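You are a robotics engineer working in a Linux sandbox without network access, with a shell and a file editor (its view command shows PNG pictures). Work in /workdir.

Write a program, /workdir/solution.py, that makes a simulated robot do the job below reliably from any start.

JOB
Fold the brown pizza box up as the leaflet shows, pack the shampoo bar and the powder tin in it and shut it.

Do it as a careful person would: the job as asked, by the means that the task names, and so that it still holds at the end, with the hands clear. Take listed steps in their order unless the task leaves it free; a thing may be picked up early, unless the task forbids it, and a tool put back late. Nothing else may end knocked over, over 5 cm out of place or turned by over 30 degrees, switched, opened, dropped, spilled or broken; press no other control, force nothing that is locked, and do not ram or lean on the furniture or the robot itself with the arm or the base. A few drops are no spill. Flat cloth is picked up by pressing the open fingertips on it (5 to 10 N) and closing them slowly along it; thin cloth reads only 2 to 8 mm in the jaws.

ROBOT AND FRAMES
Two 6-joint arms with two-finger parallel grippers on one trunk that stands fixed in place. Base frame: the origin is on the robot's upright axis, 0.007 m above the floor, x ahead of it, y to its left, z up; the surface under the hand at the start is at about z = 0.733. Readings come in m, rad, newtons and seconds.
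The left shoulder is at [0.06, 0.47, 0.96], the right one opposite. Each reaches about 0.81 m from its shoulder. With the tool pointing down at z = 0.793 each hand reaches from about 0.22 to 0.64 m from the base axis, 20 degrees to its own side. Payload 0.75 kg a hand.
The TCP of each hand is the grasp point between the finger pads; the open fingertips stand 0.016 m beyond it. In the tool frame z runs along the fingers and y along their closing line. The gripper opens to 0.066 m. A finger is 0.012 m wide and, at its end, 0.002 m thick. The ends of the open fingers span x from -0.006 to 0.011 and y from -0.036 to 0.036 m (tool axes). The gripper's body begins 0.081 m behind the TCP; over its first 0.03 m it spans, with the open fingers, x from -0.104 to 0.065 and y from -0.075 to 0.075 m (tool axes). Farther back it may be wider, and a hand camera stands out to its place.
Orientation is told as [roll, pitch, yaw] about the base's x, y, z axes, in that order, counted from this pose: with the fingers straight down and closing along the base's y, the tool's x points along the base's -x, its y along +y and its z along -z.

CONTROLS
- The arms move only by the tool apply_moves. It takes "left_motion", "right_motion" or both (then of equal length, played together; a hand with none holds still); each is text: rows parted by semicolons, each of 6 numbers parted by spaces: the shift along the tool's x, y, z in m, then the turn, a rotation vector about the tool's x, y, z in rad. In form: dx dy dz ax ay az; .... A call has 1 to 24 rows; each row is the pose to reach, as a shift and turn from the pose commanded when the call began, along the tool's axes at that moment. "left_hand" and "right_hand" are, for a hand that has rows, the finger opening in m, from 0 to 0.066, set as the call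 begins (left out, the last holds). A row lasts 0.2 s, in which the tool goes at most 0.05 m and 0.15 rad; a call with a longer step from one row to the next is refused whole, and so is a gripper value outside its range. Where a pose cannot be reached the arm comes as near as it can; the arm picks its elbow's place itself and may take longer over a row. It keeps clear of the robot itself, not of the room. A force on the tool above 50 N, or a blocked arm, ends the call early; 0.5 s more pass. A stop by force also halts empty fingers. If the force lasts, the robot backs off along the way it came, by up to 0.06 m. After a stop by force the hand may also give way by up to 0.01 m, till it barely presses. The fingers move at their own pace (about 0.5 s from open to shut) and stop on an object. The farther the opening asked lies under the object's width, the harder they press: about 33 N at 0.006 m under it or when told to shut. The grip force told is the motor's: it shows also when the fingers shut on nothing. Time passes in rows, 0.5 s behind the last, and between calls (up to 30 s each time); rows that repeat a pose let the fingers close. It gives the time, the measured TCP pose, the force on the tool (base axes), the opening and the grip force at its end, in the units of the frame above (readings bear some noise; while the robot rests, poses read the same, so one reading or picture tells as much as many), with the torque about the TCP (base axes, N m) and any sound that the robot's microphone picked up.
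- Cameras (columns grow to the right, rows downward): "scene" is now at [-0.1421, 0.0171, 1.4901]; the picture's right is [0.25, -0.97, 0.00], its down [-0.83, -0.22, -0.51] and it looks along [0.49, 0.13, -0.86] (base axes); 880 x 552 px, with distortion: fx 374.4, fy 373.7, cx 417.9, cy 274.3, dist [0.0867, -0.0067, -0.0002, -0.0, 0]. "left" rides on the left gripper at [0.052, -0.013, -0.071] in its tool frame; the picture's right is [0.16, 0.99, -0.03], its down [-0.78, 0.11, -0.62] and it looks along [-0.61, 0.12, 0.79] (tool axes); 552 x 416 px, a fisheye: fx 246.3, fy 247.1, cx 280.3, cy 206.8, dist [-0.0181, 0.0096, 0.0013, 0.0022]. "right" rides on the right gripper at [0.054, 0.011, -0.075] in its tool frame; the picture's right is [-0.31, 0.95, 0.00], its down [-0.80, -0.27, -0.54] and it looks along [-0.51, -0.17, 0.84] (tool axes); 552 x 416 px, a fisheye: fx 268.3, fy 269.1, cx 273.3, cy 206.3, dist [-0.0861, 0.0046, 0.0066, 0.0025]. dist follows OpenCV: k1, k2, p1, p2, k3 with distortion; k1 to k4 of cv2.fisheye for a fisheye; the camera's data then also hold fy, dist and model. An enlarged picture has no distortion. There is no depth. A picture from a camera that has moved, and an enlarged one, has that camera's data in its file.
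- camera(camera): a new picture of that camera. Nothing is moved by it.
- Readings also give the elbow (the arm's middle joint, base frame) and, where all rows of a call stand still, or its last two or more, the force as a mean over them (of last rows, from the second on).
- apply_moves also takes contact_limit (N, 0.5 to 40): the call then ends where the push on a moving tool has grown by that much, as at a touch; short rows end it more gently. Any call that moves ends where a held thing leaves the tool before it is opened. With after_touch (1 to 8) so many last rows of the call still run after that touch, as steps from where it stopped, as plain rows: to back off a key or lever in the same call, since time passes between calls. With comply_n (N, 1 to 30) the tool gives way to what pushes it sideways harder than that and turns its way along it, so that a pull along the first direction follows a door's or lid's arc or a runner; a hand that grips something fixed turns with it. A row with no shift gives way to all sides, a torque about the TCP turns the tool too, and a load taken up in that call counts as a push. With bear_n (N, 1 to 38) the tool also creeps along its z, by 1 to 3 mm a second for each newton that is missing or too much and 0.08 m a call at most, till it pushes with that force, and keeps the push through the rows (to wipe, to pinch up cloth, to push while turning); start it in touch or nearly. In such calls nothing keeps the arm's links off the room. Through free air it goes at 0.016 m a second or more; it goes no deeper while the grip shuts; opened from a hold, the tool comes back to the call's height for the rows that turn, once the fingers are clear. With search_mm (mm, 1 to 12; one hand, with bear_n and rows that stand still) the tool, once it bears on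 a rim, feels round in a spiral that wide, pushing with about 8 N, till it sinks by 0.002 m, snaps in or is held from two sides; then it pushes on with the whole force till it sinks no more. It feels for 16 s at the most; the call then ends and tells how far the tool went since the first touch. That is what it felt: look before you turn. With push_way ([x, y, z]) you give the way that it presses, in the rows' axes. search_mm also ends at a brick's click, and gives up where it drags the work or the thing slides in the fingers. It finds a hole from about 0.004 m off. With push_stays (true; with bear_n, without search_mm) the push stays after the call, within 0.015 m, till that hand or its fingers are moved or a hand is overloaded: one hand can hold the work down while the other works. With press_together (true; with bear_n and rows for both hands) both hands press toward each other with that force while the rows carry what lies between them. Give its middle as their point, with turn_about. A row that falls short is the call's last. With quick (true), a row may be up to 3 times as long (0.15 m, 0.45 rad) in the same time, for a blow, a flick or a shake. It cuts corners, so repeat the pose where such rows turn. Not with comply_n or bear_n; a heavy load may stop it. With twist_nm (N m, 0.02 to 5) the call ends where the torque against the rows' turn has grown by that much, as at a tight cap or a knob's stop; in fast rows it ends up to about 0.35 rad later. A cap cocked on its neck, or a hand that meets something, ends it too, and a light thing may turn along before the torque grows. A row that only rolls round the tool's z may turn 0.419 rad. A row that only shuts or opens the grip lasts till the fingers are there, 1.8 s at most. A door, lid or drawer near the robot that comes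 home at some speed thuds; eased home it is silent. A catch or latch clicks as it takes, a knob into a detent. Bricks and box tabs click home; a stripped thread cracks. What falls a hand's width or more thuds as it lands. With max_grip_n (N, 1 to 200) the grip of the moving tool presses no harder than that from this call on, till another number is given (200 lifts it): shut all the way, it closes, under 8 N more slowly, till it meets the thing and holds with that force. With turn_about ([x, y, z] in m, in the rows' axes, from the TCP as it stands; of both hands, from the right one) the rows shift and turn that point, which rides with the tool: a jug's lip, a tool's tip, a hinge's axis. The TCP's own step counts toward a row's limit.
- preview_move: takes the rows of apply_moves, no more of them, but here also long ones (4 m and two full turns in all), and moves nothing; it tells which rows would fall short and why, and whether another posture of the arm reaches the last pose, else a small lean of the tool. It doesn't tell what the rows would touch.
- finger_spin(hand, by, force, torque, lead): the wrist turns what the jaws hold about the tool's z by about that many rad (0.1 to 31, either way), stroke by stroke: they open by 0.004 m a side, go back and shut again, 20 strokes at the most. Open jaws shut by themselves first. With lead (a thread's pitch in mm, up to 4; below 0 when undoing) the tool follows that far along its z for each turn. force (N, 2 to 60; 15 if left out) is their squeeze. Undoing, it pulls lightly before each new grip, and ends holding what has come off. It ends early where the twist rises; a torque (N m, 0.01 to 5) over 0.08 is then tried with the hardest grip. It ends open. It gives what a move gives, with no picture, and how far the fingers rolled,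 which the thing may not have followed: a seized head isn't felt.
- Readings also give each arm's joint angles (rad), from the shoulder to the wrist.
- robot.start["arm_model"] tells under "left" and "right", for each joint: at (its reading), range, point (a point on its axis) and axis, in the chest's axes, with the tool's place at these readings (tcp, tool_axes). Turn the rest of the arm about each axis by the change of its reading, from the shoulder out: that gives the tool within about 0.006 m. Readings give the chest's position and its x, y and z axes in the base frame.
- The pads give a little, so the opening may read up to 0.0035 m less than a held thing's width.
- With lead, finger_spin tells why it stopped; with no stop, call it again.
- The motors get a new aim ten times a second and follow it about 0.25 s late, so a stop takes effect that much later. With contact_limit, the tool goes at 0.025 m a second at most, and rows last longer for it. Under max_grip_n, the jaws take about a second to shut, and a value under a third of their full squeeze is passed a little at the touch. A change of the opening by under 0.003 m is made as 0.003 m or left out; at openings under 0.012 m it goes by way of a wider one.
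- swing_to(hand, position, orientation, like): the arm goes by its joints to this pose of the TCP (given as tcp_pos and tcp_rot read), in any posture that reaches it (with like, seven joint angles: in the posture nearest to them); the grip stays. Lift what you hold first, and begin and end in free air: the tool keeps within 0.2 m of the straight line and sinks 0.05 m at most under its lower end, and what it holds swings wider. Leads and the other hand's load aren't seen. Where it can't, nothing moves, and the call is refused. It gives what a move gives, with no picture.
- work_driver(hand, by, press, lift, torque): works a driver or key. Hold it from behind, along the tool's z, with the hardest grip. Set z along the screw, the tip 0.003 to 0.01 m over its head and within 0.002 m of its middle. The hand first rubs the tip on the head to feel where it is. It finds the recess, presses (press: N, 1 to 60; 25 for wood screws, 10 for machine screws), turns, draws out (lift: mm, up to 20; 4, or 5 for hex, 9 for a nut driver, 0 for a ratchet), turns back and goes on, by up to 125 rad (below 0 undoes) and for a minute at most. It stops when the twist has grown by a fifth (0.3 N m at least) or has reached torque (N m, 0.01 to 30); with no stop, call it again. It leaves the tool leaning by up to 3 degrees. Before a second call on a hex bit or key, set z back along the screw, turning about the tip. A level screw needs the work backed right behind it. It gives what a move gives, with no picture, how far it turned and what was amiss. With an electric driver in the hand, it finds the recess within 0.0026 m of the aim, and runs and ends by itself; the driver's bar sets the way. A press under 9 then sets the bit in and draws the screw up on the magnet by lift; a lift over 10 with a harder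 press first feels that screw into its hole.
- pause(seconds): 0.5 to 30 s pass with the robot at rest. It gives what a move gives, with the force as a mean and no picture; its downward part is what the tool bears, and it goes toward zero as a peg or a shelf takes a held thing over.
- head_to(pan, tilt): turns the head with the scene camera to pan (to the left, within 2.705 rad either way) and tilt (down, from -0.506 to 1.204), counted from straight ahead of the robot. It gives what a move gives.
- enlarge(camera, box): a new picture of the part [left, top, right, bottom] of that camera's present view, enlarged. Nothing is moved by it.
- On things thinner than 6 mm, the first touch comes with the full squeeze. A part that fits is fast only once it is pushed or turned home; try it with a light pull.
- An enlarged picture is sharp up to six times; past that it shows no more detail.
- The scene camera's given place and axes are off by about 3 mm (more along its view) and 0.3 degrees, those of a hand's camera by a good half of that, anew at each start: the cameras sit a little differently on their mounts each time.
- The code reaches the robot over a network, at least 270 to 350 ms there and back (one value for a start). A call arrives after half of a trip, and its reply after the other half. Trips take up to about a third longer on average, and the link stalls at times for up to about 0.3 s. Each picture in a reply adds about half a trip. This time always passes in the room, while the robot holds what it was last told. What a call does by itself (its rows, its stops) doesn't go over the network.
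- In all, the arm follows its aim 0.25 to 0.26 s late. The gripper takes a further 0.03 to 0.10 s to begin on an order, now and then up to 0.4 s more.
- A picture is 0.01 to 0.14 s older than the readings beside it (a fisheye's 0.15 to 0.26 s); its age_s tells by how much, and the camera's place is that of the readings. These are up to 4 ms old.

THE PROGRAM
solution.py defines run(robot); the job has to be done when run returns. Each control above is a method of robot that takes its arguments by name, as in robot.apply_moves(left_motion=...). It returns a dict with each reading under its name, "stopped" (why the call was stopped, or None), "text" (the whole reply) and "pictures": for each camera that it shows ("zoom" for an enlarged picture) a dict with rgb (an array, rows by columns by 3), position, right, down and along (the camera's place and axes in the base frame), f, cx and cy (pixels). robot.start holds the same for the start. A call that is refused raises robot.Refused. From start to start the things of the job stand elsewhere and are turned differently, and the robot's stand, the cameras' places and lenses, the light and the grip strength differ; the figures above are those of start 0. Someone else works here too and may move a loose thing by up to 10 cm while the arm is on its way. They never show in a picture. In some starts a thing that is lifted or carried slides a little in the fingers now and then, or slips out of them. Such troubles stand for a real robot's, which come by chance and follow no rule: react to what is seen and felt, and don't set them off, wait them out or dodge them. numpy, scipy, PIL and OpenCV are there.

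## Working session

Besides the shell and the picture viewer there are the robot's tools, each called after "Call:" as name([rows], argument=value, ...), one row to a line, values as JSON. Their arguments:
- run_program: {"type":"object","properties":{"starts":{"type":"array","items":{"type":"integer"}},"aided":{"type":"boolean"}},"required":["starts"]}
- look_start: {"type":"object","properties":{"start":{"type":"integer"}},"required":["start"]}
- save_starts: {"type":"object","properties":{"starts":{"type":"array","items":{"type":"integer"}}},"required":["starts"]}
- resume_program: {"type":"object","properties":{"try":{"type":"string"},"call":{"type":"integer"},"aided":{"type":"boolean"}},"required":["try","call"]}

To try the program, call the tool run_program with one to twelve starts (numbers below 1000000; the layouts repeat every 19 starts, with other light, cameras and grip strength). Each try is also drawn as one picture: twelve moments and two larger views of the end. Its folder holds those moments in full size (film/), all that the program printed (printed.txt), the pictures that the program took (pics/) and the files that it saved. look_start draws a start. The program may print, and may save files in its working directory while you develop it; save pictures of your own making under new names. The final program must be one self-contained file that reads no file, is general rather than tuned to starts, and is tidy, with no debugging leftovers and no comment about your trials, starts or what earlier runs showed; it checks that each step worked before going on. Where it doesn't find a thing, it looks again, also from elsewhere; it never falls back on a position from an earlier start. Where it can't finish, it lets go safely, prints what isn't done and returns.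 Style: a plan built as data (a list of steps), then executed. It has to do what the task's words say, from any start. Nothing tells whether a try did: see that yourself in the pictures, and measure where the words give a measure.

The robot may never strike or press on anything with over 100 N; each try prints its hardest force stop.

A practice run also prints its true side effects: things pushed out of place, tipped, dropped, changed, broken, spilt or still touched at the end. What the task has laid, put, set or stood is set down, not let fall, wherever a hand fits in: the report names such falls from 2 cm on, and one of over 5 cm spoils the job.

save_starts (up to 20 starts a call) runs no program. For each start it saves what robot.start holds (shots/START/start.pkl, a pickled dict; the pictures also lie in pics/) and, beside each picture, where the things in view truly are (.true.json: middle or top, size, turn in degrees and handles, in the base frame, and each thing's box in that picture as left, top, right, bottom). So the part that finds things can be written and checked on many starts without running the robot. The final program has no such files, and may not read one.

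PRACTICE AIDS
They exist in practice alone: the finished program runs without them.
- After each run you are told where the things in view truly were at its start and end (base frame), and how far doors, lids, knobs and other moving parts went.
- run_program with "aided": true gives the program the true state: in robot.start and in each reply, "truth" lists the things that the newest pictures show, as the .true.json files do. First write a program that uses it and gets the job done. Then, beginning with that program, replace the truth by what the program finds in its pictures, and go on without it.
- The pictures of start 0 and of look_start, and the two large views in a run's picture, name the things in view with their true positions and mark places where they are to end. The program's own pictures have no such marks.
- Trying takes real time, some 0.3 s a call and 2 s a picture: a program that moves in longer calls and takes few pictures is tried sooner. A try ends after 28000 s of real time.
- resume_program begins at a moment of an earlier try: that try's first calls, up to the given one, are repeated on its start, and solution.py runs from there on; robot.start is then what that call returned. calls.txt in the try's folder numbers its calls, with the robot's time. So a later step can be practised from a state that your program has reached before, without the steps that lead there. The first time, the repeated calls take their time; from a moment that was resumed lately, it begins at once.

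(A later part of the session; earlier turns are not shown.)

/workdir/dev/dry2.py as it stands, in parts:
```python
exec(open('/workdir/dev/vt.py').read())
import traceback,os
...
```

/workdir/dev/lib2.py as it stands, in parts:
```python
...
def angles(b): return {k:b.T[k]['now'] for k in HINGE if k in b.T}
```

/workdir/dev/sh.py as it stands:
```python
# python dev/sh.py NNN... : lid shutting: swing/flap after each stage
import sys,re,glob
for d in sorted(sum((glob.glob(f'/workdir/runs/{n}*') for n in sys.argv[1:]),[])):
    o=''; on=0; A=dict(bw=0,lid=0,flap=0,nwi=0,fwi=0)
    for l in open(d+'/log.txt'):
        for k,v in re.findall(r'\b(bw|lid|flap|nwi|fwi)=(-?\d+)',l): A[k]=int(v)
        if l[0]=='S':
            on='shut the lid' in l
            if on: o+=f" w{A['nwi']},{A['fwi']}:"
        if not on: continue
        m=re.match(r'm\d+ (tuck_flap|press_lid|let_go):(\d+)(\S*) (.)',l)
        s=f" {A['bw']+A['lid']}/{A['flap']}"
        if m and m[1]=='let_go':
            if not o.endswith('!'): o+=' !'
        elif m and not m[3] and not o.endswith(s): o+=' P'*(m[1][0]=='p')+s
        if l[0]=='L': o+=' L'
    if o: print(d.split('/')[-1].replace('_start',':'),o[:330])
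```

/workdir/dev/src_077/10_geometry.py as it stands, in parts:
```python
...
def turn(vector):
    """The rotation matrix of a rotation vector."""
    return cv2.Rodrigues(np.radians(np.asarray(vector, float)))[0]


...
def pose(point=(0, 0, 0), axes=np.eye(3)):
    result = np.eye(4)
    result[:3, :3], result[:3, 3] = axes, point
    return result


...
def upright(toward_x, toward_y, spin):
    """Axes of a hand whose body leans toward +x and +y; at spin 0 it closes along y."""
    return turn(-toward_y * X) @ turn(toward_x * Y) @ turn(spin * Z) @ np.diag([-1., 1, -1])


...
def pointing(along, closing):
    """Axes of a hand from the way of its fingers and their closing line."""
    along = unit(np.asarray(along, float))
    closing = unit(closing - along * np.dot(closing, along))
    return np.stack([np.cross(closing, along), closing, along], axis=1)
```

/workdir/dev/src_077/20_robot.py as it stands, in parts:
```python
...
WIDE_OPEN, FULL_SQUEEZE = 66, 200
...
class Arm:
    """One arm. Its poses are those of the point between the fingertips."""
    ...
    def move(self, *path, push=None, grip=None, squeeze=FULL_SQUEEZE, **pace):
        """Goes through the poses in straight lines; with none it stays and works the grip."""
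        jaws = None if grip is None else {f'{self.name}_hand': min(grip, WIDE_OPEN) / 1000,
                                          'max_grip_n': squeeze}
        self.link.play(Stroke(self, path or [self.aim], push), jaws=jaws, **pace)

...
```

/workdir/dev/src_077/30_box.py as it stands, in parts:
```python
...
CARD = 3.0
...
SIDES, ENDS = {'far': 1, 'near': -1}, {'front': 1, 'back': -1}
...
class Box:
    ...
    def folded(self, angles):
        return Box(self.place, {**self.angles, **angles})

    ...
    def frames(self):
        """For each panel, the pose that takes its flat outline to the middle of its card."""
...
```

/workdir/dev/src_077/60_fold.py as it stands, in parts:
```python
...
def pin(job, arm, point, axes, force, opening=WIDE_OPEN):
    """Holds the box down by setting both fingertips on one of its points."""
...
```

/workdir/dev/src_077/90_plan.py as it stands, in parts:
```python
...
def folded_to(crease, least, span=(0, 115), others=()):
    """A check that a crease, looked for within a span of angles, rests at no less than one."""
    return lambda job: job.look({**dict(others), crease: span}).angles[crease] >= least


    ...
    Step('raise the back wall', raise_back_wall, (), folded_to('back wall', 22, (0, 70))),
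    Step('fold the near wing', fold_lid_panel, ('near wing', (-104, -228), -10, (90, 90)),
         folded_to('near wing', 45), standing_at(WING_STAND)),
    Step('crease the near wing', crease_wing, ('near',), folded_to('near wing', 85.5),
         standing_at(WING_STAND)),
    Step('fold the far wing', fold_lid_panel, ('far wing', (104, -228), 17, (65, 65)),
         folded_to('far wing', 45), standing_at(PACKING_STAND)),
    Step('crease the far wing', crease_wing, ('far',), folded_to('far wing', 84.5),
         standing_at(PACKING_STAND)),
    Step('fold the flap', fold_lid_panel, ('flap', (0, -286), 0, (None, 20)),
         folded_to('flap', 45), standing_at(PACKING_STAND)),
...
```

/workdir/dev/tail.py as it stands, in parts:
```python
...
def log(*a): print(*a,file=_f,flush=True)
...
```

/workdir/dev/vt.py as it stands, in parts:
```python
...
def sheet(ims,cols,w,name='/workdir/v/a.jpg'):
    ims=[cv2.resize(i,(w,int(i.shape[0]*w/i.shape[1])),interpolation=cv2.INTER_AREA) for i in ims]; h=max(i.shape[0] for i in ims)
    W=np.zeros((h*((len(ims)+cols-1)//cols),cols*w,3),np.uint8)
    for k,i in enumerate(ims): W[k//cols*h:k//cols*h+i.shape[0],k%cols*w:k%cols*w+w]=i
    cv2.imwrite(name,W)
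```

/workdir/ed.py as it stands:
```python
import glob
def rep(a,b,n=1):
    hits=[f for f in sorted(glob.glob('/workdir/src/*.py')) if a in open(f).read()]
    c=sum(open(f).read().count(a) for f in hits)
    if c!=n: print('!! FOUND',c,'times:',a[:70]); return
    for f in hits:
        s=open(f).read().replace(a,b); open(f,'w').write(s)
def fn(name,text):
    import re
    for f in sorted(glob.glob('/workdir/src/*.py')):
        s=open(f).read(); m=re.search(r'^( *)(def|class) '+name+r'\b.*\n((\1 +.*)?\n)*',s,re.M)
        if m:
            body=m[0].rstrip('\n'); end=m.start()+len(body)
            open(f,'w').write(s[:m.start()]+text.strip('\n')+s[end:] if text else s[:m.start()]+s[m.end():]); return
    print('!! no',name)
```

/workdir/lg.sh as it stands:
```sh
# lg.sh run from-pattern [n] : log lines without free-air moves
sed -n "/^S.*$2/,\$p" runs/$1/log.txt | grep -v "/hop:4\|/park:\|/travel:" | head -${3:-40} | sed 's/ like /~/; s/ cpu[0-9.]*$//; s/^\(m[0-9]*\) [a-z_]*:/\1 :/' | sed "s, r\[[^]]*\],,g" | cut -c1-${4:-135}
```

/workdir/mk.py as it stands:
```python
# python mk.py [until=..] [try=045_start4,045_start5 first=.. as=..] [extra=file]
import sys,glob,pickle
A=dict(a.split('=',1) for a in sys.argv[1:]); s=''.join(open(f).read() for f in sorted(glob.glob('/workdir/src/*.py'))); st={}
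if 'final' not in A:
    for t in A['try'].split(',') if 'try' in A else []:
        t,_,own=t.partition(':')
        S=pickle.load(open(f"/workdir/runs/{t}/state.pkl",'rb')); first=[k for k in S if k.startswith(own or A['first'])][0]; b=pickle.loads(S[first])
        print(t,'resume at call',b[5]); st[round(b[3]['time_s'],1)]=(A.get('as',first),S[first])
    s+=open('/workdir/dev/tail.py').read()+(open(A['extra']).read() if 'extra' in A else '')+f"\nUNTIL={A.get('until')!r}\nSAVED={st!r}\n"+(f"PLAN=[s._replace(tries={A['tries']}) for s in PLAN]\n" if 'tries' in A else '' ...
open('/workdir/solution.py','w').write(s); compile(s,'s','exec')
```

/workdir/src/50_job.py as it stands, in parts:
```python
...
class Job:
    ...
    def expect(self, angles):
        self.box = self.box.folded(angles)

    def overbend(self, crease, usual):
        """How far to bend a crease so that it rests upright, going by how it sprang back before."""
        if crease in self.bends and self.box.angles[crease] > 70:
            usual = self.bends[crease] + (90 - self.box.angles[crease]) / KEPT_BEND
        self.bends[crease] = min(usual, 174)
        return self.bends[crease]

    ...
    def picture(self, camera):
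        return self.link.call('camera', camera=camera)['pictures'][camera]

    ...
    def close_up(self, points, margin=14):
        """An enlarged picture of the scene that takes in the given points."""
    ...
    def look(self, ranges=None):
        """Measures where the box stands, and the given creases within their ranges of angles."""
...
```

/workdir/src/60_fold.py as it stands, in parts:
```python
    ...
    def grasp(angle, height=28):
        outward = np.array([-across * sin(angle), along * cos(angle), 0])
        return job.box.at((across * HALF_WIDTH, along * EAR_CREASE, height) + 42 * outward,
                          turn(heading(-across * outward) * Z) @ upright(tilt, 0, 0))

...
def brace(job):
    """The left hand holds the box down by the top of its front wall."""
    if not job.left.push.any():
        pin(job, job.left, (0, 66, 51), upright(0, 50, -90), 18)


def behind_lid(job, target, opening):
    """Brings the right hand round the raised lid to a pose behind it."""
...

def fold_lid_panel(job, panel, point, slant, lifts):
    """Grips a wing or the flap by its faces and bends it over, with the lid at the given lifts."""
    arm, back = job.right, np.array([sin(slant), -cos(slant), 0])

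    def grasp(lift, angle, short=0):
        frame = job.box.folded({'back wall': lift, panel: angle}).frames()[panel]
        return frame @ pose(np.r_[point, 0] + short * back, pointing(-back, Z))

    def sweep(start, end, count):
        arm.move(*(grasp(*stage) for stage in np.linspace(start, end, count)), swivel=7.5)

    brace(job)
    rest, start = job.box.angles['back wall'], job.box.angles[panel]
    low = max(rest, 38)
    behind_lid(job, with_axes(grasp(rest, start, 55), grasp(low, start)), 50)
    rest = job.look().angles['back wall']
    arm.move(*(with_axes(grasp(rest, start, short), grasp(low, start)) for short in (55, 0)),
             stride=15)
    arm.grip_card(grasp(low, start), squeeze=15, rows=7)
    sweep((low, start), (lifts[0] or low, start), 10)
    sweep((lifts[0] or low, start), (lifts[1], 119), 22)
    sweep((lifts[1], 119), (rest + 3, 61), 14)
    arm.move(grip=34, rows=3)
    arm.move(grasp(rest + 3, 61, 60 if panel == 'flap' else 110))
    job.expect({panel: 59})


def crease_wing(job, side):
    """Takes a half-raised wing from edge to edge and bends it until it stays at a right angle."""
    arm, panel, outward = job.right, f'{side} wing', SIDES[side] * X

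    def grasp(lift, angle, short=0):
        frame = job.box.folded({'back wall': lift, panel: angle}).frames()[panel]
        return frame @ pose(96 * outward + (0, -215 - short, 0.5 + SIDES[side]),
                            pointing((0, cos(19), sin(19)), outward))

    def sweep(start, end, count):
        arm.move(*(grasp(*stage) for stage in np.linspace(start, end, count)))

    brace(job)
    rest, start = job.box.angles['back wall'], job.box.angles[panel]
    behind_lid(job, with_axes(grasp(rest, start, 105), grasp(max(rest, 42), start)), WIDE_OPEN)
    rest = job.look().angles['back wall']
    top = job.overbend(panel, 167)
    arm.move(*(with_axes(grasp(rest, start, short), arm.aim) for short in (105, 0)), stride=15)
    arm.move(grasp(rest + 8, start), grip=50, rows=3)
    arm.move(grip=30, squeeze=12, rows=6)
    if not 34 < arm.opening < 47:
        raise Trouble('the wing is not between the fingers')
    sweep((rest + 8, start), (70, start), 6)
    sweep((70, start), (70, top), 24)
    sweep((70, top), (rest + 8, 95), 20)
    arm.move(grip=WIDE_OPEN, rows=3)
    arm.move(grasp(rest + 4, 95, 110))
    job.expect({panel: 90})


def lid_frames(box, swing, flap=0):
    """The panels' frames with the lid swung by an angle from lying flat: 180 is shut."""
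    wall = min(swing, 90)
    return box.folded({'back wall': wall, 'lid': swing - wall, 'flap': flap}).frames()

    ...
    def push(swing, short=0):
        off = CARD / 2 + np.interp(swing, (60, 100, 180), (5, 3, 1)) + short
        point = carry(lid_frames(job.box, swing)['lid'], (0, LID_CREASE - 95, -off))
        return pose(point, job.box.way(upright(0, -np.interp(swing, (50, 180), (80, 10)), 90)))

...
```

```bash
cd /workdir && cat > /tmp/e1.py <<'EOF'
import sys; sys.path.insert(0,'/workdir')
from ed import *
fn('crease_wing','''
def crease_wing(job, side):
    """Pinches a half-raised wing onto the lid, so that it springs back to a right angle.

    One finger goes under the lid and lifts it; the other reaches round the wing from above.
    """
    arm, panel, outward, lifted = job.right, f'{side} wing', SIDES[side] * X, 70

    def fork(lift, across=50, height=31, short=0):
        frame = job.box.folded({'back wall': lift}).frames()['lid']
        return frame @ pose(across * outward + (0, -225 - short, height),
                            turn(min(lift - 42, 0) * X) @ pointing(Y, Z))

    def pinch(angle, play=0):
        frame = job.box.folded({'back wall': lifted, panel: angle / 2}).frames()[panel]
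        half, height, _ = turn(angle / 2 * Z) @ (33, -CARD / 2, 0)
        arm.move(frame @ pose((77 + play) * outward + (0, -225, height - 15), pointing(Y, outward)),
                 grip=2 * (half + play), rows=3, swivel=7.5)

    brace(job)
    start = job.box.angles[panel]
    behind_lid(job, fork(job.box.angles['back wall'], 50, 10, 105), WIDE_OPEN)
    rest = job.look().angles['back wall']
    lifts = np.linspace(rest + 5, lifted, 6)
    arm.move(fork(rest, 50, 10, 105), fork(rest, 50, 10), stride=15)
    arm.move(*map(fork, lifts), fork(lifted, 80), stride=12)
    pinch(start, 6)
    for angle in np.linspace(start + 10, job.overbend(panel, 166), 7):
        pinch(angle)
    pinch(130)
    arm.move(fork(lifted), grip=WIDE_OPEN, rows=4)
    arm.move(*map(fork, lifts[::-1]), fork(rest + 3, 50, 12), fork(rest + 3, 50, 12, 110))
    job.expect({panel: 90})
''')
rep('''def fold_lid_panel(job, panel, point, slant, lifts):''','''def fold_lid_panel(job, panel, point, slant, lifts, top):''')
rep('''    sweep((lifts[0] or low, start), (lifts[1], 119), 22)
    sweep((lifts[1], 119), (rest + 3, 61), 14)
    arm.move(grip=34, rows=3)
    arm.move(grasp(rest + 3, 61, 60 if panel == 'flap' else 110))
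    job.expect({panel: 59})''','''    sweep((lifts[0] or low, start), (lifts[1], top), 22)
    sweep((lifts[1], top), (rest + 3, top / 2), 14)
    arm.move(grip=34, rows=3)
    arm.move(grasp(rest + 3, top / 2, 60 if panel == 'flap' else 110))
    job.expect({panel: top / 2})''')
rep('''('near wing', (-104, -228), -10, (90, 90)),
         folded_to('near wing', 45)''','''('near wing', (-104, -228), -5, (90, 90), 108),
         folded_to('near wing', 40)''')
rep('''('far wing', (104, -228), 17, (65, 65)),
         folded_to('far wing', 45)''','''('far wing', (104, -228), 5, (65, 65), 108),
         folded_to('far wing', 40)''')
rep('''('flap', (0, -286), 0, (None, 20)),''','''('flap', (0, -286), 0, (None, 20), 119),''')
EOF
python /tmp/e1.py; python mk.py; cat dev/vt.py | head -20; V=1 python dev/dry2.py "(394,-185,3),(362,-185,3),(372,-175,3),(378,-45,4),(368,-45,3)" "(379,-298,-10),(356,-298,0),(367,-212,-4),(368,-202,-4),(358,-197,-6),(646,-350,-21)" "(410,-230,24),(386,-155,15),(392,-150,13),(378,-45,4),(378,-45,4)"
```

```text
import glob,json,pickle,time,sys
exec(''.join(open(f).read() for f in sorted(glob.glob('/workdir/src/*.py'))))
np.set_printoptions(precision=2,suppress=True,linewidth=200)
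def mkview(m,corr=np.eye(4),screens=(PLATE,)):
    return View(m['rgb'],corr@pose(np.array(m['position'])*1000,Rotation.from_matrix(np.stack([m['right'],m['down'],m['along']],1)).as_matrix()),m,screens)
def loadpic(f):
    m=json.load(open(f[:-4]+'.json')); m['rgb']=cv2.imread(f)[...,::-1].copy(); return m
def draw(box,view,k=1,text=''):
    im=cv2.resize(np.uint8(np.clip(view.rgb[...,::-1],0,255)),None,fx=k,fy=k); e=visible_edges(box,view); a,_=agreement(box,view)
    for p,g in zip(e.pixels,a): cv2.circle(im,tuple(np.int32(((p+.5)*k-.5)*8)),12,(255,0,0) if g>.5 else (0,0,255),-1,cv2.LINE_AA,3)
    cv2.putText(im,text,(4,18),0,.6,(0,255,0),2); return im
def sheet(ims,cols,w,name='/workdir/v/a.jpg'):
    ims=[cv2.resize(i,(w,int(i.shape[0]*w/i.shape[1])),interpolation=cv2.INTER_AREA) for i in ims]; h=max(i.shape[0] for i in ims)
    W=np.zeros((h*((len(ims)+cols-1)//cols),cols*w,3),np.uint8)
    for k,i in enumerate(ims): W[k//cols*h:k//cols*h+i.shape[0],k%cols*w:k%cols*w+w]=i
    cv2.imwrite(name,W)
((394, -185, 3), (362, -185, 3), (372, -175, 3), (378, -45, 4), (368, -45, 3))
   raise the far side  (137, -51, 95) -66 45
   crease the far side  (100, 36, 111) -59 53
   raise the near side  (50, 36, 177) -75 -37
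   crease the near side  (72, 36, 42) -65 -44
   fold the far front ear in  (107, 1, 110) -63 130
   fold the far back ear in  (92, -79, 125) -69 96
   fold the near front ear in  (73, 249, 61) -79 134
   fold the near back ear in  (73, 249, 61) -22 127
   raise the front wall  (73, 249, 61) 26 98
   roll and lock the front wall r.reach=13@36 hands=10@0 (124, 38, 100) -7 103
   raise the back wall  (43, -266, 119) -71 47
   fold the near wing r.reach=4@14 (114, 67, 110) -64 162
   crease the near wing  (-32, -293, 165) -43 33
   fold the far wing  (143, -299, 145) -86 13
   crease the far wing  (68, -293, 165) -77 83
   fold the flap  (30, -130, 142) -41 55
   crease the lid  (48, -305, 56) -163 32
   shut the lid  (54, -184, 98) -141 23
((379, -298, -10), (356, -298, 0), (367, -212, -4), (368, -202, -4), (358, -197, -6), (646, -350, -21))
   raise the far side  (138, -48, 93) -66 63
   crease the far side  (100, 36, 111) -59 70
   raise the near side r.plate=0@6 (50, 35, 177) -79 -30
   crease the near side  (72, 36, 42) -71 -41
   fold the far front ear in  (107, -21, 110) -70 121
   fold the far back ear in  (92, -79, 125) -82 85
   fold the near front ear in r.sing=13@21 (47, 268, 61) -96 135
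   fold the near back ear in  (47, 268, 61) -34 115
   raise the front wall r.plate=10@16 (47, 268, 61) 12 100
   roll and lock the front wall hands=10@0 (124, 38, 100) -7 106
   raise the back wall  (43, -266, 119) -77 50
   fold the near wing  (107, -43, 110) -74 160
   crease the near wing  (-32, -293, 165) -56 20
   fold the far wing r.easel=13@16 (143, -299, 145) -98 -1
   crease the far wing  (68, -293, 165) -91 70
   fold the flap  (30, -130, 142) -54 64
   crease the lid r.q5=3@11 (48, -305, 56) -173 24
   shut the lid  (54, -184, 98) -153 13
((410, -230, 24), (386, -155, 15), (392, -150, 13), (378, -45, 4), (378, -45, 4))
   raise the far side  (144, -26, 81) -75 31
   crease the far side  (104, 55, 103) -77 53
   raise the near side  (54, 55, 169) -92 -72
   crease the near side  (72, -8, 42) -83 -77
   fold the far front ear in hands=12@21 (107, 54, 110) -86 122
   fold the far back ear in  (92, -79, 125) -78 87
   fold the near front ear in  (84, 238, 61) -87 124
   fold the near back ear in  (84, 238, 61) -36 115
   raise the front wall  (84, 238, 61) 13 89
   roll and lock the front wall r.reach=-5@15 hands=10@0 r.q1=-2@16 l.sing=13@0 (124, 38, 100) -7 95
   raise the back wall  (43, -266, 119) -59 38
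   fold the near wing r.reach=4@14 (108, 81, 110) -68 162
   crease the near wing  (-32, -293, 165) -43 33
   fold the far wing  (143, -299, 145) -86 13
   crease the far wing  (68, -293, 165) -77 83
   fold the flap  (30, -130, 142) -41 55
   crease the lid  (48, -305, 56) -163 32
   shut the lid  (54, -184, 98) -141 23
```

```bash
cd /workdir && python dev/sh.py 077 | cut -c1-330 | head -30; python mk.py try=077_start11,077_start4,077_start9,077_start12 "first=fold the near wing" "until=fold the flap"
```

```text
077:1  w86,91: L 142/60 L 142/60 145/108 162/115 162/95 L P 164/95 ! L P 165/89 ! L P 165/89 !
077:16  w87,89: L 150/60 L 150/60 150/104 166/110 166/96 168/92 L 168/92 L 168/92 176/89 L P 178/89 P 181/85 L
077:2  w86,89: L 148/59 L 148/59 148/105 166/109 166/97 168/92 L 168/92 L 168/92 176/89 L P 178/89 P 180/86 L
077:3  w88,91: L 150/59 L 148/59 151/101 164/116 164/94 165/89 L 165/89 L 165/89 ! L P 165/89 P 126/89 L L L L 153/63 L 153/63 154/98 167/108 167/92 L P 179/88 P 182/84 L
077:6  w89,90: L 148/60 L 148/60 148/107 166/112 166/97 168/92 L 168/92 L 168/92 176/89 L 176/89 L 176/89 L 176/89 ! L
077:7  w91,91: L 150/60 146/60 L 146/60 150/98 168/103 169/92 L P 179/87 P 182/85 L
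077_start11 resume at call 424
077_start4 resume at call 433
077_start9 resume at call 467
077_start12 resume at call 442
```

Call:
resume_program(try="077_start11", call=424, aided=true)

```text
start 11: the simulator could not run this start; take another
```

Call:
resume_program(try="077_start4", call=433, aided=true)

```text
start 4: the program ran to its end; ended at 1256 s after 189 calls; force stops 0; side effects: none; picture: runs/079_start4/film.png
truly, at the start (base frame, m): brown pizza box middle [0.344, -0.149, 0.746], turned 175.0 degrees; shampoo bar middle [0.433, 0.139, 0.759], turned 73.0 degrees; brown pizza box inside top [0.344, -0.151, 0.748], turned 175.0 degrees; powder tin middle [0.422, 0.228, 0.759], turned 35.0 degrees; brown pizza box right side middle [0.239, -0.14, 0.746], turned to -0.0 degrees (shut 90.0, open 0.0); brown pizza box front wall middle [0.353, -0.049, 0.746], turned to -0.0 degrees (shut 90.0, open 0.0); brown pizza box inner wall middle [0.358, 0.005, 0.746], turned to 0.0 degrees (shut 90.0, open 0.0); brown pizza box back wall middle [0.335, -0.25, 0.746], turned to -0.0 degrees (shut 90.0, open 0.0); brown pizza box right front ear middle [0.248, -0.038, 0.746], turned to -0.0 degrees (shut 90.0, open 0.0); brown pizza box wall top middle [0.356, -0.022, 0.746], turned to -0.0 degrees (shut 90.0, open 0.0); brown pizza box left side middle [0.449, -0.159, 0.746], turned to -0.0 degrees (shut 90.0, open 0.0); brown pizza box right back ear middle [0.23, -0.24, 0.746], turned to 0.0 degrees (shut 90.0, open 0.0); brown pizza box left front ear middle [0.458, -0.057, 0.746], turned to -0.0 degrees (shut 90.0, open 0.0); brown pizza box left back ear middle [0.44, -0.259, 0.746], turned to 0.0 degrees (shut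 90.0, open 0.0); goods tray middle [0.444, 0.186, 0.751], turned 0.0 degrees; brown pizza box lid middle [0.326, -0.345, 0.746], turned to 0.0 degrees (shut 90.0, open 0.0)
truly, at the end (base frame, m): brown pizza box middle [0.389, -0.032, 0.746], turned -165.0 degrees; shampoo bar middle [0.433, 0.139, 0.759], turned 73.0 degrees; brown pizza box inside top [0.39, -0.034, 0.748], turned -165.0 degrees; powder tin middle [0.422, 0.228, 0.759], turned 35.0 degrees; brown pizza box lid flap middle [0.45, -0.265, 0.878], turned to -5.1 degrees (shut 90.0, open 0.0); brown pizza box right lid wing middle [0.345, -0.212, 0.835], turned to 53.3 degrees (shut 90.0, open 0.0); brown pizza box lid middle [0.432, -0.197, 0.822], turned to 2.1 degrees (shut 90.0, open 0.0); laundry tub middle [0.637, 0.403, 0.786], turned -91.0 degrees; checked towel middle [0.653, 0.427, 0.777], its own corners [[0.564, 0.415, 0.75], [0.619, 0.329, 0.759], [0.772, 0.508, 0.829], [0.578, 0.393, 0.815]], 18% lying open; brown pizza box left lid wing middle [0.525, -0.175, 0.824], turned to 0.4 degrees (shut 90.0, open 0.0); goods tray middle [0.444, 0.186, 0.751], turned 0.0 degrees
truly, parts that move: brown pizza box right side turns from 90 (shut) to 0 (open) degrees: -0 at the start, -0 to 149.2 on the way, 89.8 at the end; brown pizza box front wall turns from 90 (shut) to 0 (open) degrees: -0 at the start, -3 to 90.9 on the way, 89.4 at the end; brown pizza box inner wall turns from 90 (shut) to 0 (open) degrees: 0 at the start, 0 to 106.2 on the way, 84.2 at the end; brown pizza box back wall turns from 90 (shut) to 0 (open) degrees: -0 at the start, -3 to 85.6 on the way, 37.7 at the end; brown pizza box right front ear turns from 90 (shut) to 0 (open) degrees: -0 at the start, -37.6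 to 148.6 on the way, 89.6 at the end; brown pizza box wall top turns from 90 (shut) to 0 (open) degrees: -0 at the start, -0.1 to 97.3 on the way, 94.9 at the end; brown pizza box left side turns from 90 (shut) to 0 (open) degrees: -0 at the start, -0 to 140.5 on the way, 89.8 at the end; brown pizza box right back ear turns from 90 (shut) to 0 (open) degrees: 0 at the start, -37.5 to 153.5 on the way, 85.6 at the end
Trying to crease the near wing: the check did not pass.
Trying to crease the near wing: the check did not pass.
Trying to crease the near wing: the check did not pass.
Trying to crease the near wing: the check did not pass.
Not done: crease the near wing; fold the far wing; crease the far wing; fold the flap; see that the front wall holds; pack the bar; pack the tin; crease the lid; shut the lid.
```

```bash
cd /workdir && sh lg.sh 079_start4 "fold the near wing" 62 150 | tail -44
```

```text
m453 :14/behind_lid:4 r [-41 -319.8 250.3] e[-1 0.2 0.3] w43.8 F[2 0 1]
m454 :14/behind_lid:8 r [-108.7 -254.9 105.4] e[0.1 1.4 2.9] w49.8 F[4 0 -4]
m455 :14/behind_lid:9 r [-107.6 -255.1 103.4] e[1.2 1.2 0.9] w49.8 F[-3 -2 3]
L456 pic8 err[-1.1 -0.4  0.3] ~0.93
m457 :16 r [-103.8 -208.5 75 ] e[0.2 -0.2 -0.9] w49.8 F[-2 -1 4]
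m458 :18/grip_card:2 r [-103.7 -194.4 99.9] e[0.3 -1.2 1.9] w2.1 F[0 0 0] fbe=85 nbe=85 lid=2
m459 :19/sweep:1 r [-101.6 -73.8 155.9] e[2.4 -1.5 3.1] w2.2 F[-1 -4 6] nbe=89 bw=83 lid=11
m460 :20/sweep:1 r [-70 -48.4 153 ] e[-1.4 -1.7 1.2] w2.4 F[-3 -5 5] nwi=105 flap=-18
m461 :21/sweep:1 r [-93.6 -194 100.6] e[-0.7 -1.6 -0.4] w2.2 F[1 -1 5] nbe=84 lid=6 nwi=54 flap=-5
m462 :22 r [-92.8 -194.1 99.6] e[0 -1.7 -1.5] w34.2 F[0 1 3] lid=1
m463 :23 r [-98.7 -280.7 168.7] e[-0.2 -1 1.1] w34.2 F[-1 2 -4] bw=30
L464 pic9 err[-0.2 -0.3  0.1] nwi 56/53~0.91
S464 t923 crease the near wing | [381. -44. 746.] -176.0 top=94 fs=90 ns=90 ffe=90 nfe=90 fbe=84 nbe=84 fw=90 roll=90 bw=30 lid=1 nwi=53 flap=-5
L465 pic10 err[-0.2 -0.3  0.2] ~0.92
m466 :20/behind_lid:8 r [-50.7 -290.4 138.6] e[-0.7 0.4 1.3] w66.0 F[5 -1 -3]
m467 :20/behind_lid:9 r [-50.9 -289.1 134.8] e[-0.9 1.6 -2.5] w66.0 F[-5 -1 2]
L468 pic11 err[-0.2 -0.2  0.2] ~0.91
m469 :23 r [-50.5 -201.4 85.8] e[-0.5 -1.4 1.4] w66.0 F[-4 0 3]
m470 :24 r [-79.5 -101.6 153.7] e[0.5 -4.6 2.1] w66.0 F[5 4 -1] fbe=88 nbe=88 lid=6
m471 :25/pinch:3 r [-82.4 -127.4 144.2] e[0.3 -3.1 2.2] w66.0 F[3 4 -1]
m472 :27/pinch:3 r [-76.3 -128.7 141.1] e[-0.2 -3.8 -0.7] w57.0 F[-4 -3 0] bw=67
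m473 :27/pinch:3 r [-73.6 -127.4 141.6] e[-0.4 -5.2 -1.2] w52.4 F[-6 -5 0] nwi=69
m474 :27/pinch:3 r [-72.3 -125.8 142.4] e[-2.3 -5.2 -1 ] w45.4 F[-5 -4 1] nwi=73 box[384 -43 746 -174]
m475 :27/pinch:3 r [-70.9 -123.9 142.9] e[-4.2 -3.7 -0.6] w37.6 F[-7 -4 0] nwi=76 box[387 -41 746 -172]
m476 :27/pinch:3 r [-67.9 -122.8 143.5] e[-4.3 -2.1 0.2] w29.8 F[-8 -4 2] nwi=77 box[390 -39 746 -169]
m477 :27/pinch:3 r [-65 -124.1 143.1] e[-3.8 -1.9 0.3] w19.9 F[-6 -4 3] nwi=80 flap=-2 box[392 -37 746 -168]
m478 :27/pinch:3 r [-63.8 -125.6 142.5] e[-4.2 -1.4 0.4] w10.9 F[-6 -4 3] lid=8 nwi=82
m479 :28/pinch:3 r [-64.4 -124.4 144.9] e[-0.3 -3.8 1.5] w30.9 F[5 4 -1] nwi=63
m480 :29 r [-50.7 -101.4 151.4] e[-0.7 -4.4 -0.2] w66.0 F[-4 -5 0] lid=5 nwi=53
m481 :30 r [-49.9 -288.4 155.2] e[0.1 -2 2.5] w65.8 F[1 1 -4] fbe=86 nbe=86 bw=38
L482 pic12 err[-0.8 -0.2  0.7] nwi 56/53~0.86
L483 pic13 err[-0.7 -0.1  0.7] ~0.85
m484 <lambda>:0/slide_box:4 l [-6.4 57.7 51.6] e[-4 -2.7 0.6] w66.0 F[-1 1 -4] box[391 -35 746 -167]
m485 <lambda>:0/slide_box:4 l [-8.1 57.8 78.3] e[-5.7 -2.6 -1.7] w66.0 F[1 -2 -5]
m486 <lambda>:0/slide_box:4 l [-7.7 57.8 229.5] e[-5.3 -2.6 -0.5] w66.0 F[0 0 -4] lid=2
m487 <lambda>:0/slide_box:4 l [36.8 542.4 277.1] e[-0.7 -2.3 -1.1] w66.0 F[-4 -1 -3]
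m488 <lambda>:0/slide_box:4 r [-110.8 -281.7 232.6] e[-0.5 -2.4 2.6] w65.8 F[0 1 -3]
m489 <lambda>:0/slide_box:4 r [-199.1 -428.7 280.9] e[0.6 -1.8 2.6] w65.8 F[1 -1 -2]
L490 pic14 err[-0.8 -0.8  0.5] ~0.85
L492 pic16 err[-0.9 -0.8  0.5] ~0.85
m493 <lambda>:0/slide_box:9 r [89.1 -35.5 64 ] e[0.6 -0.5 -4 ] w49.9 F[-3 -3 2]
m494 <lambda>:0/slide_box:9 r [89.2 -34 65.9] e[0.7 1 -2.1] w49.9 F[-7 -7 1]
L495 pic17 err[-0.7 -0.9  0.6] ~0.86
m496 <lambda>:0/slide_box:9 r [85.9 -33.9 13.2] e[-2.6 1.1 0.2] w49.9 F[-2 -1 3]
```

```bash
cd /workdir && ls dev | tr '\n' ' '; cat dev/lk.py; cat > dev/x_snap.py <<'EOF'

_mv=Arm.move
def _move(s,*a,**k):
    _mv(s,*a,**k)
    f=sys._getframe(1)
    if f.f_code.co_name in SNAP:
        job=JOB[0]; job.close_up(s.aim[:3,3]+np.array([(60,60,60),(-60,-60,-20),(60,-60,60),(-60,60,60)])); job.picture('right'); log('snap',NP[0]-1,NP[0])
Arm.move=_move
SNAP=('pinch',)
EOF
python mk.py try=079_start4 "first=crease the near wing" "until=fold the far" tries=1 extra=dev/x_snap.py
```

```text
cal0.py cal1.py cal2.py cr.py dry.py dry2.py e1.py e10.py e11.py e12.py e13.py e14.py e15.py e16.py e17.py e18.py e19.py e2.py e20.py e21.py e22.py e23.py e24.py e25.py e26.py e27.py e28.py e29.py e3.py e30.py e31.py e32.py e4.py e5.py e6.py e7.py e8.py e9.py ff.py fm.py gt.py id.py id2.py id3.py lay.py lib0.py lib1.py lib2.py lk.py pry.py pt.py rl.py sc.py sh.py src_067 src_068 src_077 st.py st2.py t1.py t2.py tail.py vt.py wi.py x1.py x_pry.py # python dev/lk.py run cols width pic... : pictures with the fitted box drawn in (suffix t: true angles, c: clutter)
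exec(open('/workdir/dev/vt.py').read())
def allviews(run): return pickle.load(open(f'/workdir/runs/{run}/views.pkl','rb'))
def getview(run,n):
    A=allviews(run); V=A[n]; f=sorted(glob.glob(f'/workdir/runs/{run}/pics/*.png'),key=lambda g:int(g.split('/')[-1].split('_')[0]))[n-1-max(A)]
    return mkview(loadpic(f),V[0],V[1]),V
if __name__=='__main__':
    ims=[]
    for n in sys.argv[4:]:
        run=sys.argv[1]
        if ':' in n: *r,s,n=n.split(':'); run=(r[0] if r else run.split('_')[0])+'_start'+s
        v,V=getview(run,int(n.strip('tc'))); b=Box(*(V[3] if len(V)>3 else V[2]))
        if 't' in n: b=b.folded(V[5])
        ims.append(draw(b,v,1,f'{run} {n} {likeness(b,v):.2f}'))
        if 'c' in n:
            class J: box=b; clutter=np.empty((0,3)); close_up_around=lambda s,*a,**k:v; level=lambda s,h:b.place[2,3]
            c=clutter(J())
            for u in v.project(c): cv2.circle(ims[-1],tuple(np.int32(u)),1,(0,0,255),-1)
    sheet(ims,int(sys.argv[2]),int(sys.argv[3]))
079_start4 resume at call 464
```

Call:
resume_program(try="079_start4", call=464, aided=true)

```text
start 4: the program ran to its end; ended at 992 s after 49 calls; force stops 0; side effects: none; picture: runs/080_start4/film.png
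truly, at the start (base frame, m): brown pizza box middle [0.344, -0.149, 0.746], turned 175.0 degrees; shampoo bar middle [0.433, 0.139, 0.759], turned 73.0 degrees; brown pizza box inside top [0.344, -0.151, 0.748], turned 175.0 degrees; powder tin middle [0.422, 0.228, 0.759], turned 35.0 degrees; brown pizza box right side middle [0.239, -0.14, 0.746], turned to -0.0 degrees (shut 90.0, open 0.0); brown pizza box front wall middle [0.353, -0.049, 0.746], turned to -0.0 degrees (shut 90.0, open 0.0); brown pizza box inner wall middle [0.358, 0.005, 0.746], turned to 0.0 degrees (shut 90.0, open 0.0); brown pizza box back wall middle [0.335, -0.25, 0.746], turned to -0.0 degrees (shut 90.0, open 0.0); brown pizza box right front ear middle [0.248, -0.038, 0.746], turned to -0.0 degrees (shut 90.0, open 0.0); brown pizza box wall top middle [0.356, -0.022, 0.746], turned to -0.0 degrees (shut 90.0, open 0.0); brown pizza box left side middle [0.449, -0.159, 0.746], turned to -0.0 degrees (shut 90.0, open 0.0); brown pizza box right back ear middle [0.23, -0.24, 0.746], turned to 0.0 degrees (shut 90.0, open 0.0); brown pizza box left front ear middle [0.458, -0.057, 0.746], turned to -0.0 degrees (shut 90.0, open 0.0); brown pizza box left back ear middle [0.44, -0.259, 0.746], turned to 0.0 degrees (shut 90.0, open 0.0); goods tray middle [0.444, 0.186, 0.751], turned 0.0 degrees; brown pizza box lid middle [0.326, -0.345, 0.746], turned to 0.0 degrees (shut 90.0, open 0.0)
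truly, at the end (base frame, m): brown pizza box middle [0.393, -0.034, 0.746], turned -166.0 degrees; shampoo bar middle [0.433, 0.139, 0.759], turned 73.0 degrees; brown pizza box inside top [0.394, -0.036, 0.748], turned -166.0 degrees; powder tin middle [0.422, 0.228, 0.759], turned 35.0 degrees; brown pizza box lid flap middle [0.453, -0.269, 0.877], turned to -5.1 degrees (shut 90.0, open 0.0); brown pizza box right lid wing middle [0.348, -0.214, 0.834], turned to 53.2 degrees (shut 90.0, open 0.0); brown pizza box lid middle [0.435, -0.199, 0.821], turned to 1.9 degrees (shut 90.0, open 0.0); laundry tub middle [0.637, 0.403, 0.786], turned -91.0 degrees; checked towel middle [0.653, 0.427, 0.777], its own corners [[0.564, 0.415, 0.75], [0.619, 0.329, 0.759], [0.772, 0.508, 0.829], [0.578, 0.393, 0.815]], 18% lying open; brown pizza box left lid wing middle [0.528, -0.178, 0.823], turned to 0.4 degrees (shut 90.0, open 0.0); goods tray middle [0.444, 0.186, 0.751], turned 0.0 degrees
truly, parts that move: brown pizza box right side turns from 90 (shut) to 0 (open) degrees: -0 at the start, -0 to 89.8 on the way, 89.8 at the end; brown pizza box front wall turns from 90 (shut) to 0 (open) degrees: -0 at the start, -0 to 90.4 on the way, 89.4 at the end; brown pizza box inner wall turns from 90 (shut) to 0 (open) degrees: 0 at the start, 0 to 95.8 on the way, 84.6 at the end; brown pizza box back wall turns from 90 (shut) to 0 (open) degrees: -0 at the start, -0 to 83.7 on the way, 37.3 at the end; brown pizza box right front ear turns from 90 (shut) to 0 (open) degrees: -0 at the start, -0 to 90.3 on the way, 89.6 at the end; brown pizza box wall top turns from 90 (shut) to 0 (open) degrees: -0 at the start, -0 to 94.5 on the way, 94.5 at the end; brown pizza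 box left side turns from 90 (shut) to 0 (open) degrees: -0 at the start, -0 to 89.8 on the way, 89.8 at the end; brown pizza box right back ear turns from 90 (shut) to 0 (open) degrees: 0 at the start, 0 to 89.2 on the way, 85.5 at the end
Trying to crease the near wing: the check did not pass.
Not done: crease the near wing; fold the far wing; crease the far wing; fold the flap; see that the front wall holds; pack the bar; pack the tin; crease the lid; shut the lid.
```

```bash
cd /workdir && grep "snap\|pinch" runs/080_start4/log.txt | cut -c1-160; ls runs/080_start4/pics/*.png | tail -22 | xargs -n1 basename | tr '\n' ' '; cat > dev/pic.py <<'EOF'
# python dev/pic.py run cols width n... : raw pictures by the log's numbers
exec(open('/workdir/dev/vt.py').read())
run=sys.argv[1]; A=pickle.load(open(f'/workdir/runs/{run}/views.pkl','rb')); F=sorted(glob.glob(f'/workdir/runs/{run}/pics/*.png'),key=lambda g:int(g.split('/')[-1].split('_')[0]))
sheet([cv2.imread(F[int(n)-1-max(A)]) for n in sys.argv[4:]],int(sys.argv[2]),int(sys.argv[3]))
EOF
```

```text
m472 crease_wing:25/pinch:3 r [-83 -125.9 144 ] e[-0.3 -2.6 1.6] r[-0.1 -0.4 -0.3] w66.0 F[3 3 -2] bw=69
snap 4 5
m475 crease_wing:27/pinch:3 r [-76.8 -126.8 141 ] e[-0.7 -2.9 -1.1] r[-0.4 0 0 ] w57.0 F[-3 -4 -1]
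snap 6 7
m478 crease_wing:27/pinch:3 r [-74.8 -125.5 141.4] e[-1.6 -4.2 -1.6] r[-0.6 -0 0.3] w52.4 F[-6 -5 -1] nwi=67
snap 8 9
m481 crease_wing:27/pinch:3 r [-73.5 -123.9 142.1] e[-3.5 -4.2 -1.5] r[-0.6 0.1 0.3] w45.4 F[-7 -5 0] nwi=74 box[384 -43 746 -174]
snap 10 11
m484 crease_wing:27/pinch:3 r [-71.8 -121.4 142.6] e[-5.1 -2.2 -1.1] r[-0.6 0.1 1 ] w37.6 F[-7 -4 1] nwi=77 box[386 -41 746 -172]
snap 12 13
m487 crease_wing:27/pinch:3 r [-68.4 -121.3 142.9] e[-4.8 -1.6 -0.6] r[-0.4 0.2 0.6] w29.7 F[-7 -5 1] box[390 -39 746 -170]
snap 14 15
m490 crease_wing:27/pinch:3 r [-65.5 -122.4 143 ] e[-4.3 -1.2 -0 ] r[-0.6 0 0.6] w20.8 F[-7 -4 0] bw=66 nwi=82 flap=-2 box[391 -37 746 -168]
snap 16 17
m493 crease_wing:27/pinch:3 r [-63.7 -122.7 142.8] e[-4.1 0.6 0.5] r[-0.4 0 0.7] w10.8 F[-4 -2 4] lid=8 box[393 -36 746 -167]
snap 18 19
m496 crease_wing:28/pinch:3 r [-64.8 -123.1 144.3] e[-0.7 -3.5 0.7] r[-0.4 -0.2 -0.1] w30.7 F[5 2 -2] bw=69 nwi=62
snap 20 21
521_scene.png 522_zoom.png 525_zoom.png 529_zoom.png 530_right.png 532_zoom.png 533_right.png 535_zoom.png 536_right.png 538_zoom.png 539_right.png 541_zoom.png 542_right.png 544_zoom.png 545_right.png 547_zoom.png 548_right.png 550_zoom.png 551_right.png 553_zoom.png 554_right.png 557_zoom.png 
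```

```bash
cd /workdir && python dev/pic.py 080_start4 4 420 4 8 12 18 5 9 13 19
```

```text
(no output)
```

View /workdir/v/a.jpg

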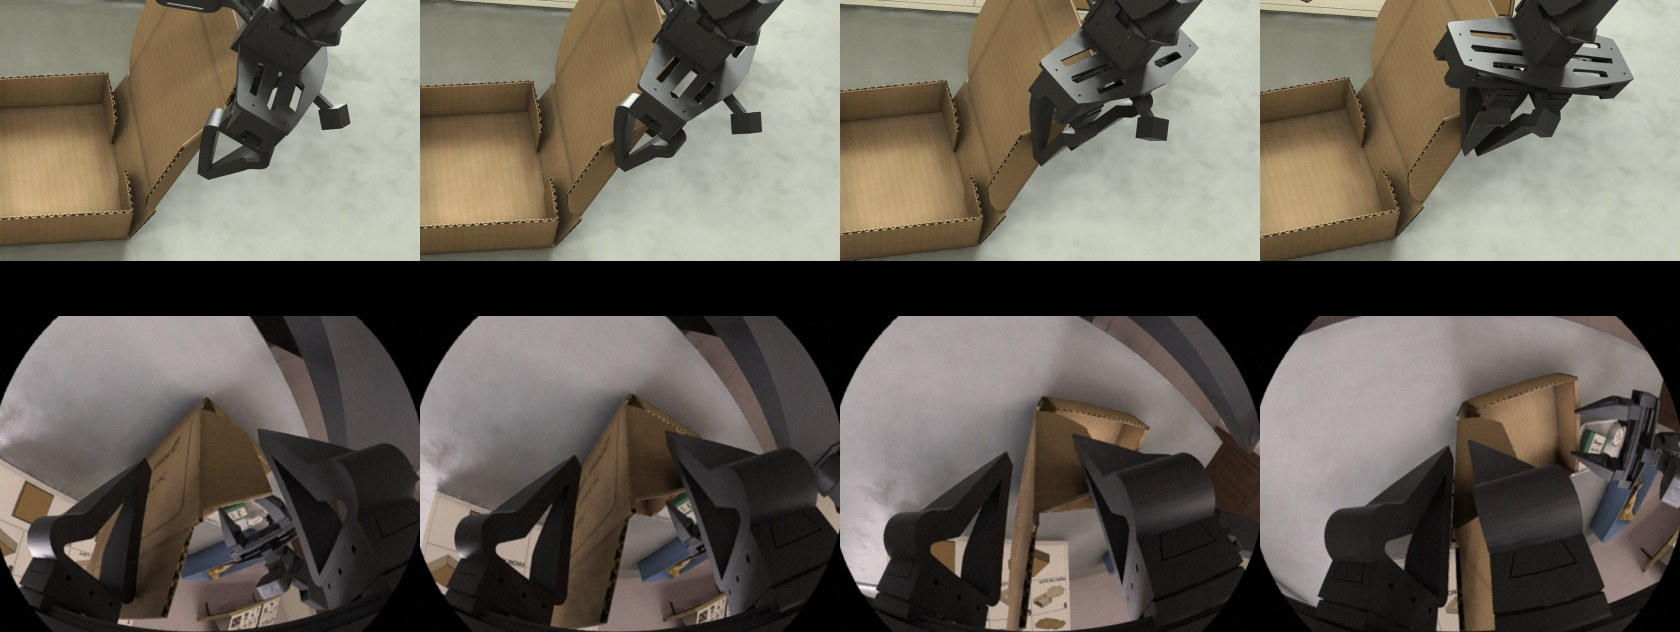

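```bash
cd /workdir && cat > /tmp/e2.py <<'EOF'
import sys; sys.path.insert(0,'/workdir')
from ed import *
rep('''    brace(job)
    start = job.box.angles[panel]
    behind_lid(job, fork(''','''    pin(job, job.left, (0, -45, CARD), upright(0, 32, 90), 24)
    start = job.box.angles[panel]
    behind_lid(job, fork(''')
rep('''    if not job.left.push.any():
        pin(job, job.left, (0, 66, 51), upright(0, 50, -90), 18)''','''    pin(job, job.left, (0, 66, 51), upright(0, 50, -90), 18)''')
EOF
python /tmp/e2.py; python dev/dry2.py "(394,-185,3),(362,-185,3),(372,-175,3),(378,-45,4),(368,-45,3)" "(379,-298,-10),(356,-298,0),(367,-212,-4),(368,-202,-4),(358,-197,-6),(646,-350,-21)"; python mk.py try=079_start4 "first=crease the near wing" "until=fold the flap" tries=1 extra=dev/x_snap.py
```

```text
((394, -185, 3), (362, -185, 3), (372, -175, 3), (378, -45, 4), (368, -45, 3))
   roll and lock the front wall r.reach=13@36 hands=10@0
   fold the near wing r.reach=4@14
((379, -298, -10), (356, -298, 0), (367, -212, -4), (368, -202, -4), (358, -197, -6), (646, -350, -21))
   raise the near side r.plate=0@6
   fold the near front ear in r.sing=13@21
   raise the front wall r.plate=10@16
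   roll and lock the front wall hands=10@0
   crease the near wing l.reach=-72@18 l.q1=-8@18 the work is out of reach of the left hand=0@0
   fold the far wing l.reach=4@0 l.q1=1@0 r.easel=13@16
   crease the far wing l.reach=-65@18 l.q1=-8@18 the work is out of reach of the left hand=0@0
   fold the flap l.reach=4@11 l.q1=1@11
   crease the lid r.q5=3@11
079_start4 resume at call 464
```

Call:
resume_program(try="079_start4", call=464, aided=true)

```text
start 4: the program ran to its end; ended at 1015 s after 58 calls; force stops 0; side effects: none; picture: runs/081_start4/film.png
truly, at the start (base frame, m): brown pizza box middle [0.344, -0.149, 0.746], turned 175.0 degrees; shampoo bar middle [0.433, 0.139, 0.759], turned 73.0 degrees; brown pizza box inside top [0.344, -0.151, 0.748], turned 175.0 degrees; powder tin middle [0.422, 0.228, 0.759], turned 35.0 degrees; brown pizza box right side middle [0.239, -0.14, 0.746], turned to -0.0 degrees (shut 90.0, open 0.0); brown pizza box front wall middle [0.353, -0.049, 0.746], turned to -0.0 degrees (shut 90.0, open 0.0); brown pizza box inner wall middle [0.358, 0.005, 0.746], turned to 0.0 degrees (shut 90.0, open 0.0); brown pizza box back wall middle [0.335, -0.25, 0.746], turned to -0.0 degrees (shut 90.0, open 0.0); brown pizza box right front ear middle [0.248, -0.038, 0.746], turned to -0.0 degrees (shut 90.0, open 0.0); brown pizza box wall top middle [0.356, -0.022, 0.746], turned to -0.0 degrees (shut 90.0, open 0.0); brown pizza box left side middle [0.449, -0.159, 0.746], turned to -0.0 degrees (shut 90.0, open 0.0); brown pizza box right back ear middle [0.23, -0.24, 0.746], turned to 0.0 degrees (shut 90.0, open 0.0); brown pizza box left front ear middle [0.458, -0.057, 0.746], turned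 to -0.0 degrees (shut 90.0, open 0.0); brown pizza box left back ear middle [0.44, -0.259, 0.746], turned to 0.0 degrees (shut 90.0, open 0.0); goods tray middle [0.444, 0.186, 0.751], turned 0.0 degrees; brown pizza box lid middle [0.326, -0.345, 0.746], turned to 0.0 degrees (shut 90.0, open 0.0)
truly, at the end (base frame, m): brown pizza box middle [0.382, -0.041, 0.746], turned -172.0 degrees; shampoo bar middle [0.433, 0.139, 0.759], turned 73.0 degrees; brown pizza box inside top [0.382, -0.043, 0.748], turned -172.0 degrees; powder tin middle [0.422, 0.228, 0.759], turned 35.0 degrees; brown pizza box lid flap middle [0.412, -0.267, 0.892], turned to 1.5 degrees (shut 90.0, open 0.0); brown pizza box right lid wing middle [0.315, -0.208, 0.84], turned to 53.3 degrees (shut 90.0, open 0.0); brown pizza box lid middle [0.403, -0.204, 0.827], turned to 6.8 degrees (shut 90.0, open 0.0); brown pizza box left lid wing middle [0.498, -0.194, 0.829], turned to 0.4 degrees (shut 90.0, open 0.0); laundry tub middle [0.637, 0.403, 0.786], turned -91.0 degrees; checked towel middle [0.653, 0.427, 0.777], its own corners [[0.564, 0.415, 0.75], [0.619, 0.329, 0.759], [0.772, 0.508, 0.829], [0.578, 0.393, 0.815]], 18% lying open; goods tray middle [0.444, 0.186, 0.751], turned 0.0 degrees
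truly, parts that move: brown pizza box right side turns from 90 (shut) to 0 (open) degrees: -0 at the start, -0 to 89.8 on the way, 89.7 at the end; brown pizza box front wall turns from 90 (shut) to 0 (open) degrees: -0 at the start, -0 to 90.3 on the way, 89.4 at the end; brown pizza box inner wall turns from 90 (shut) to 0 (open) degrees: 0 at the start, 0 to 84.9 on the way, 84.7 at the end; brown pizza box back wall turns from 90 (shut) to 0 (open) degrees: -0 at the start, -0 to 65.2 on the way, 38.4 at the end; brown pizza box right front ear turns from 90 (shut) to 0 (open) degrees: -0 at the start, -0 to 89.9 on the way, 89.6 at the end; brown pizza box wall top turns from 90 (shut) to 0 (open) degrees: -0 at the start, -0 to 94.4 on the way, 94.4 at the end; brown pizza box left side turns from 90 (shut) to 0 (open) degrees: -0 at the start, -0 to 89.8 on the way, 89.7 at the end; brown pizza box right back ear turns from 90 (shut) to 0 (open) degrees: 0 at the start, 0 to 87.9 on the way, 85.6 at the end
Trying to crease the near wing: the check did not pass.
Not done: crease the near wing; fold the far wing; crease the far wing; fold the flap; see that the front wall holds; pack the bar; pack the tin; crease the lid; shut the lid.
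```

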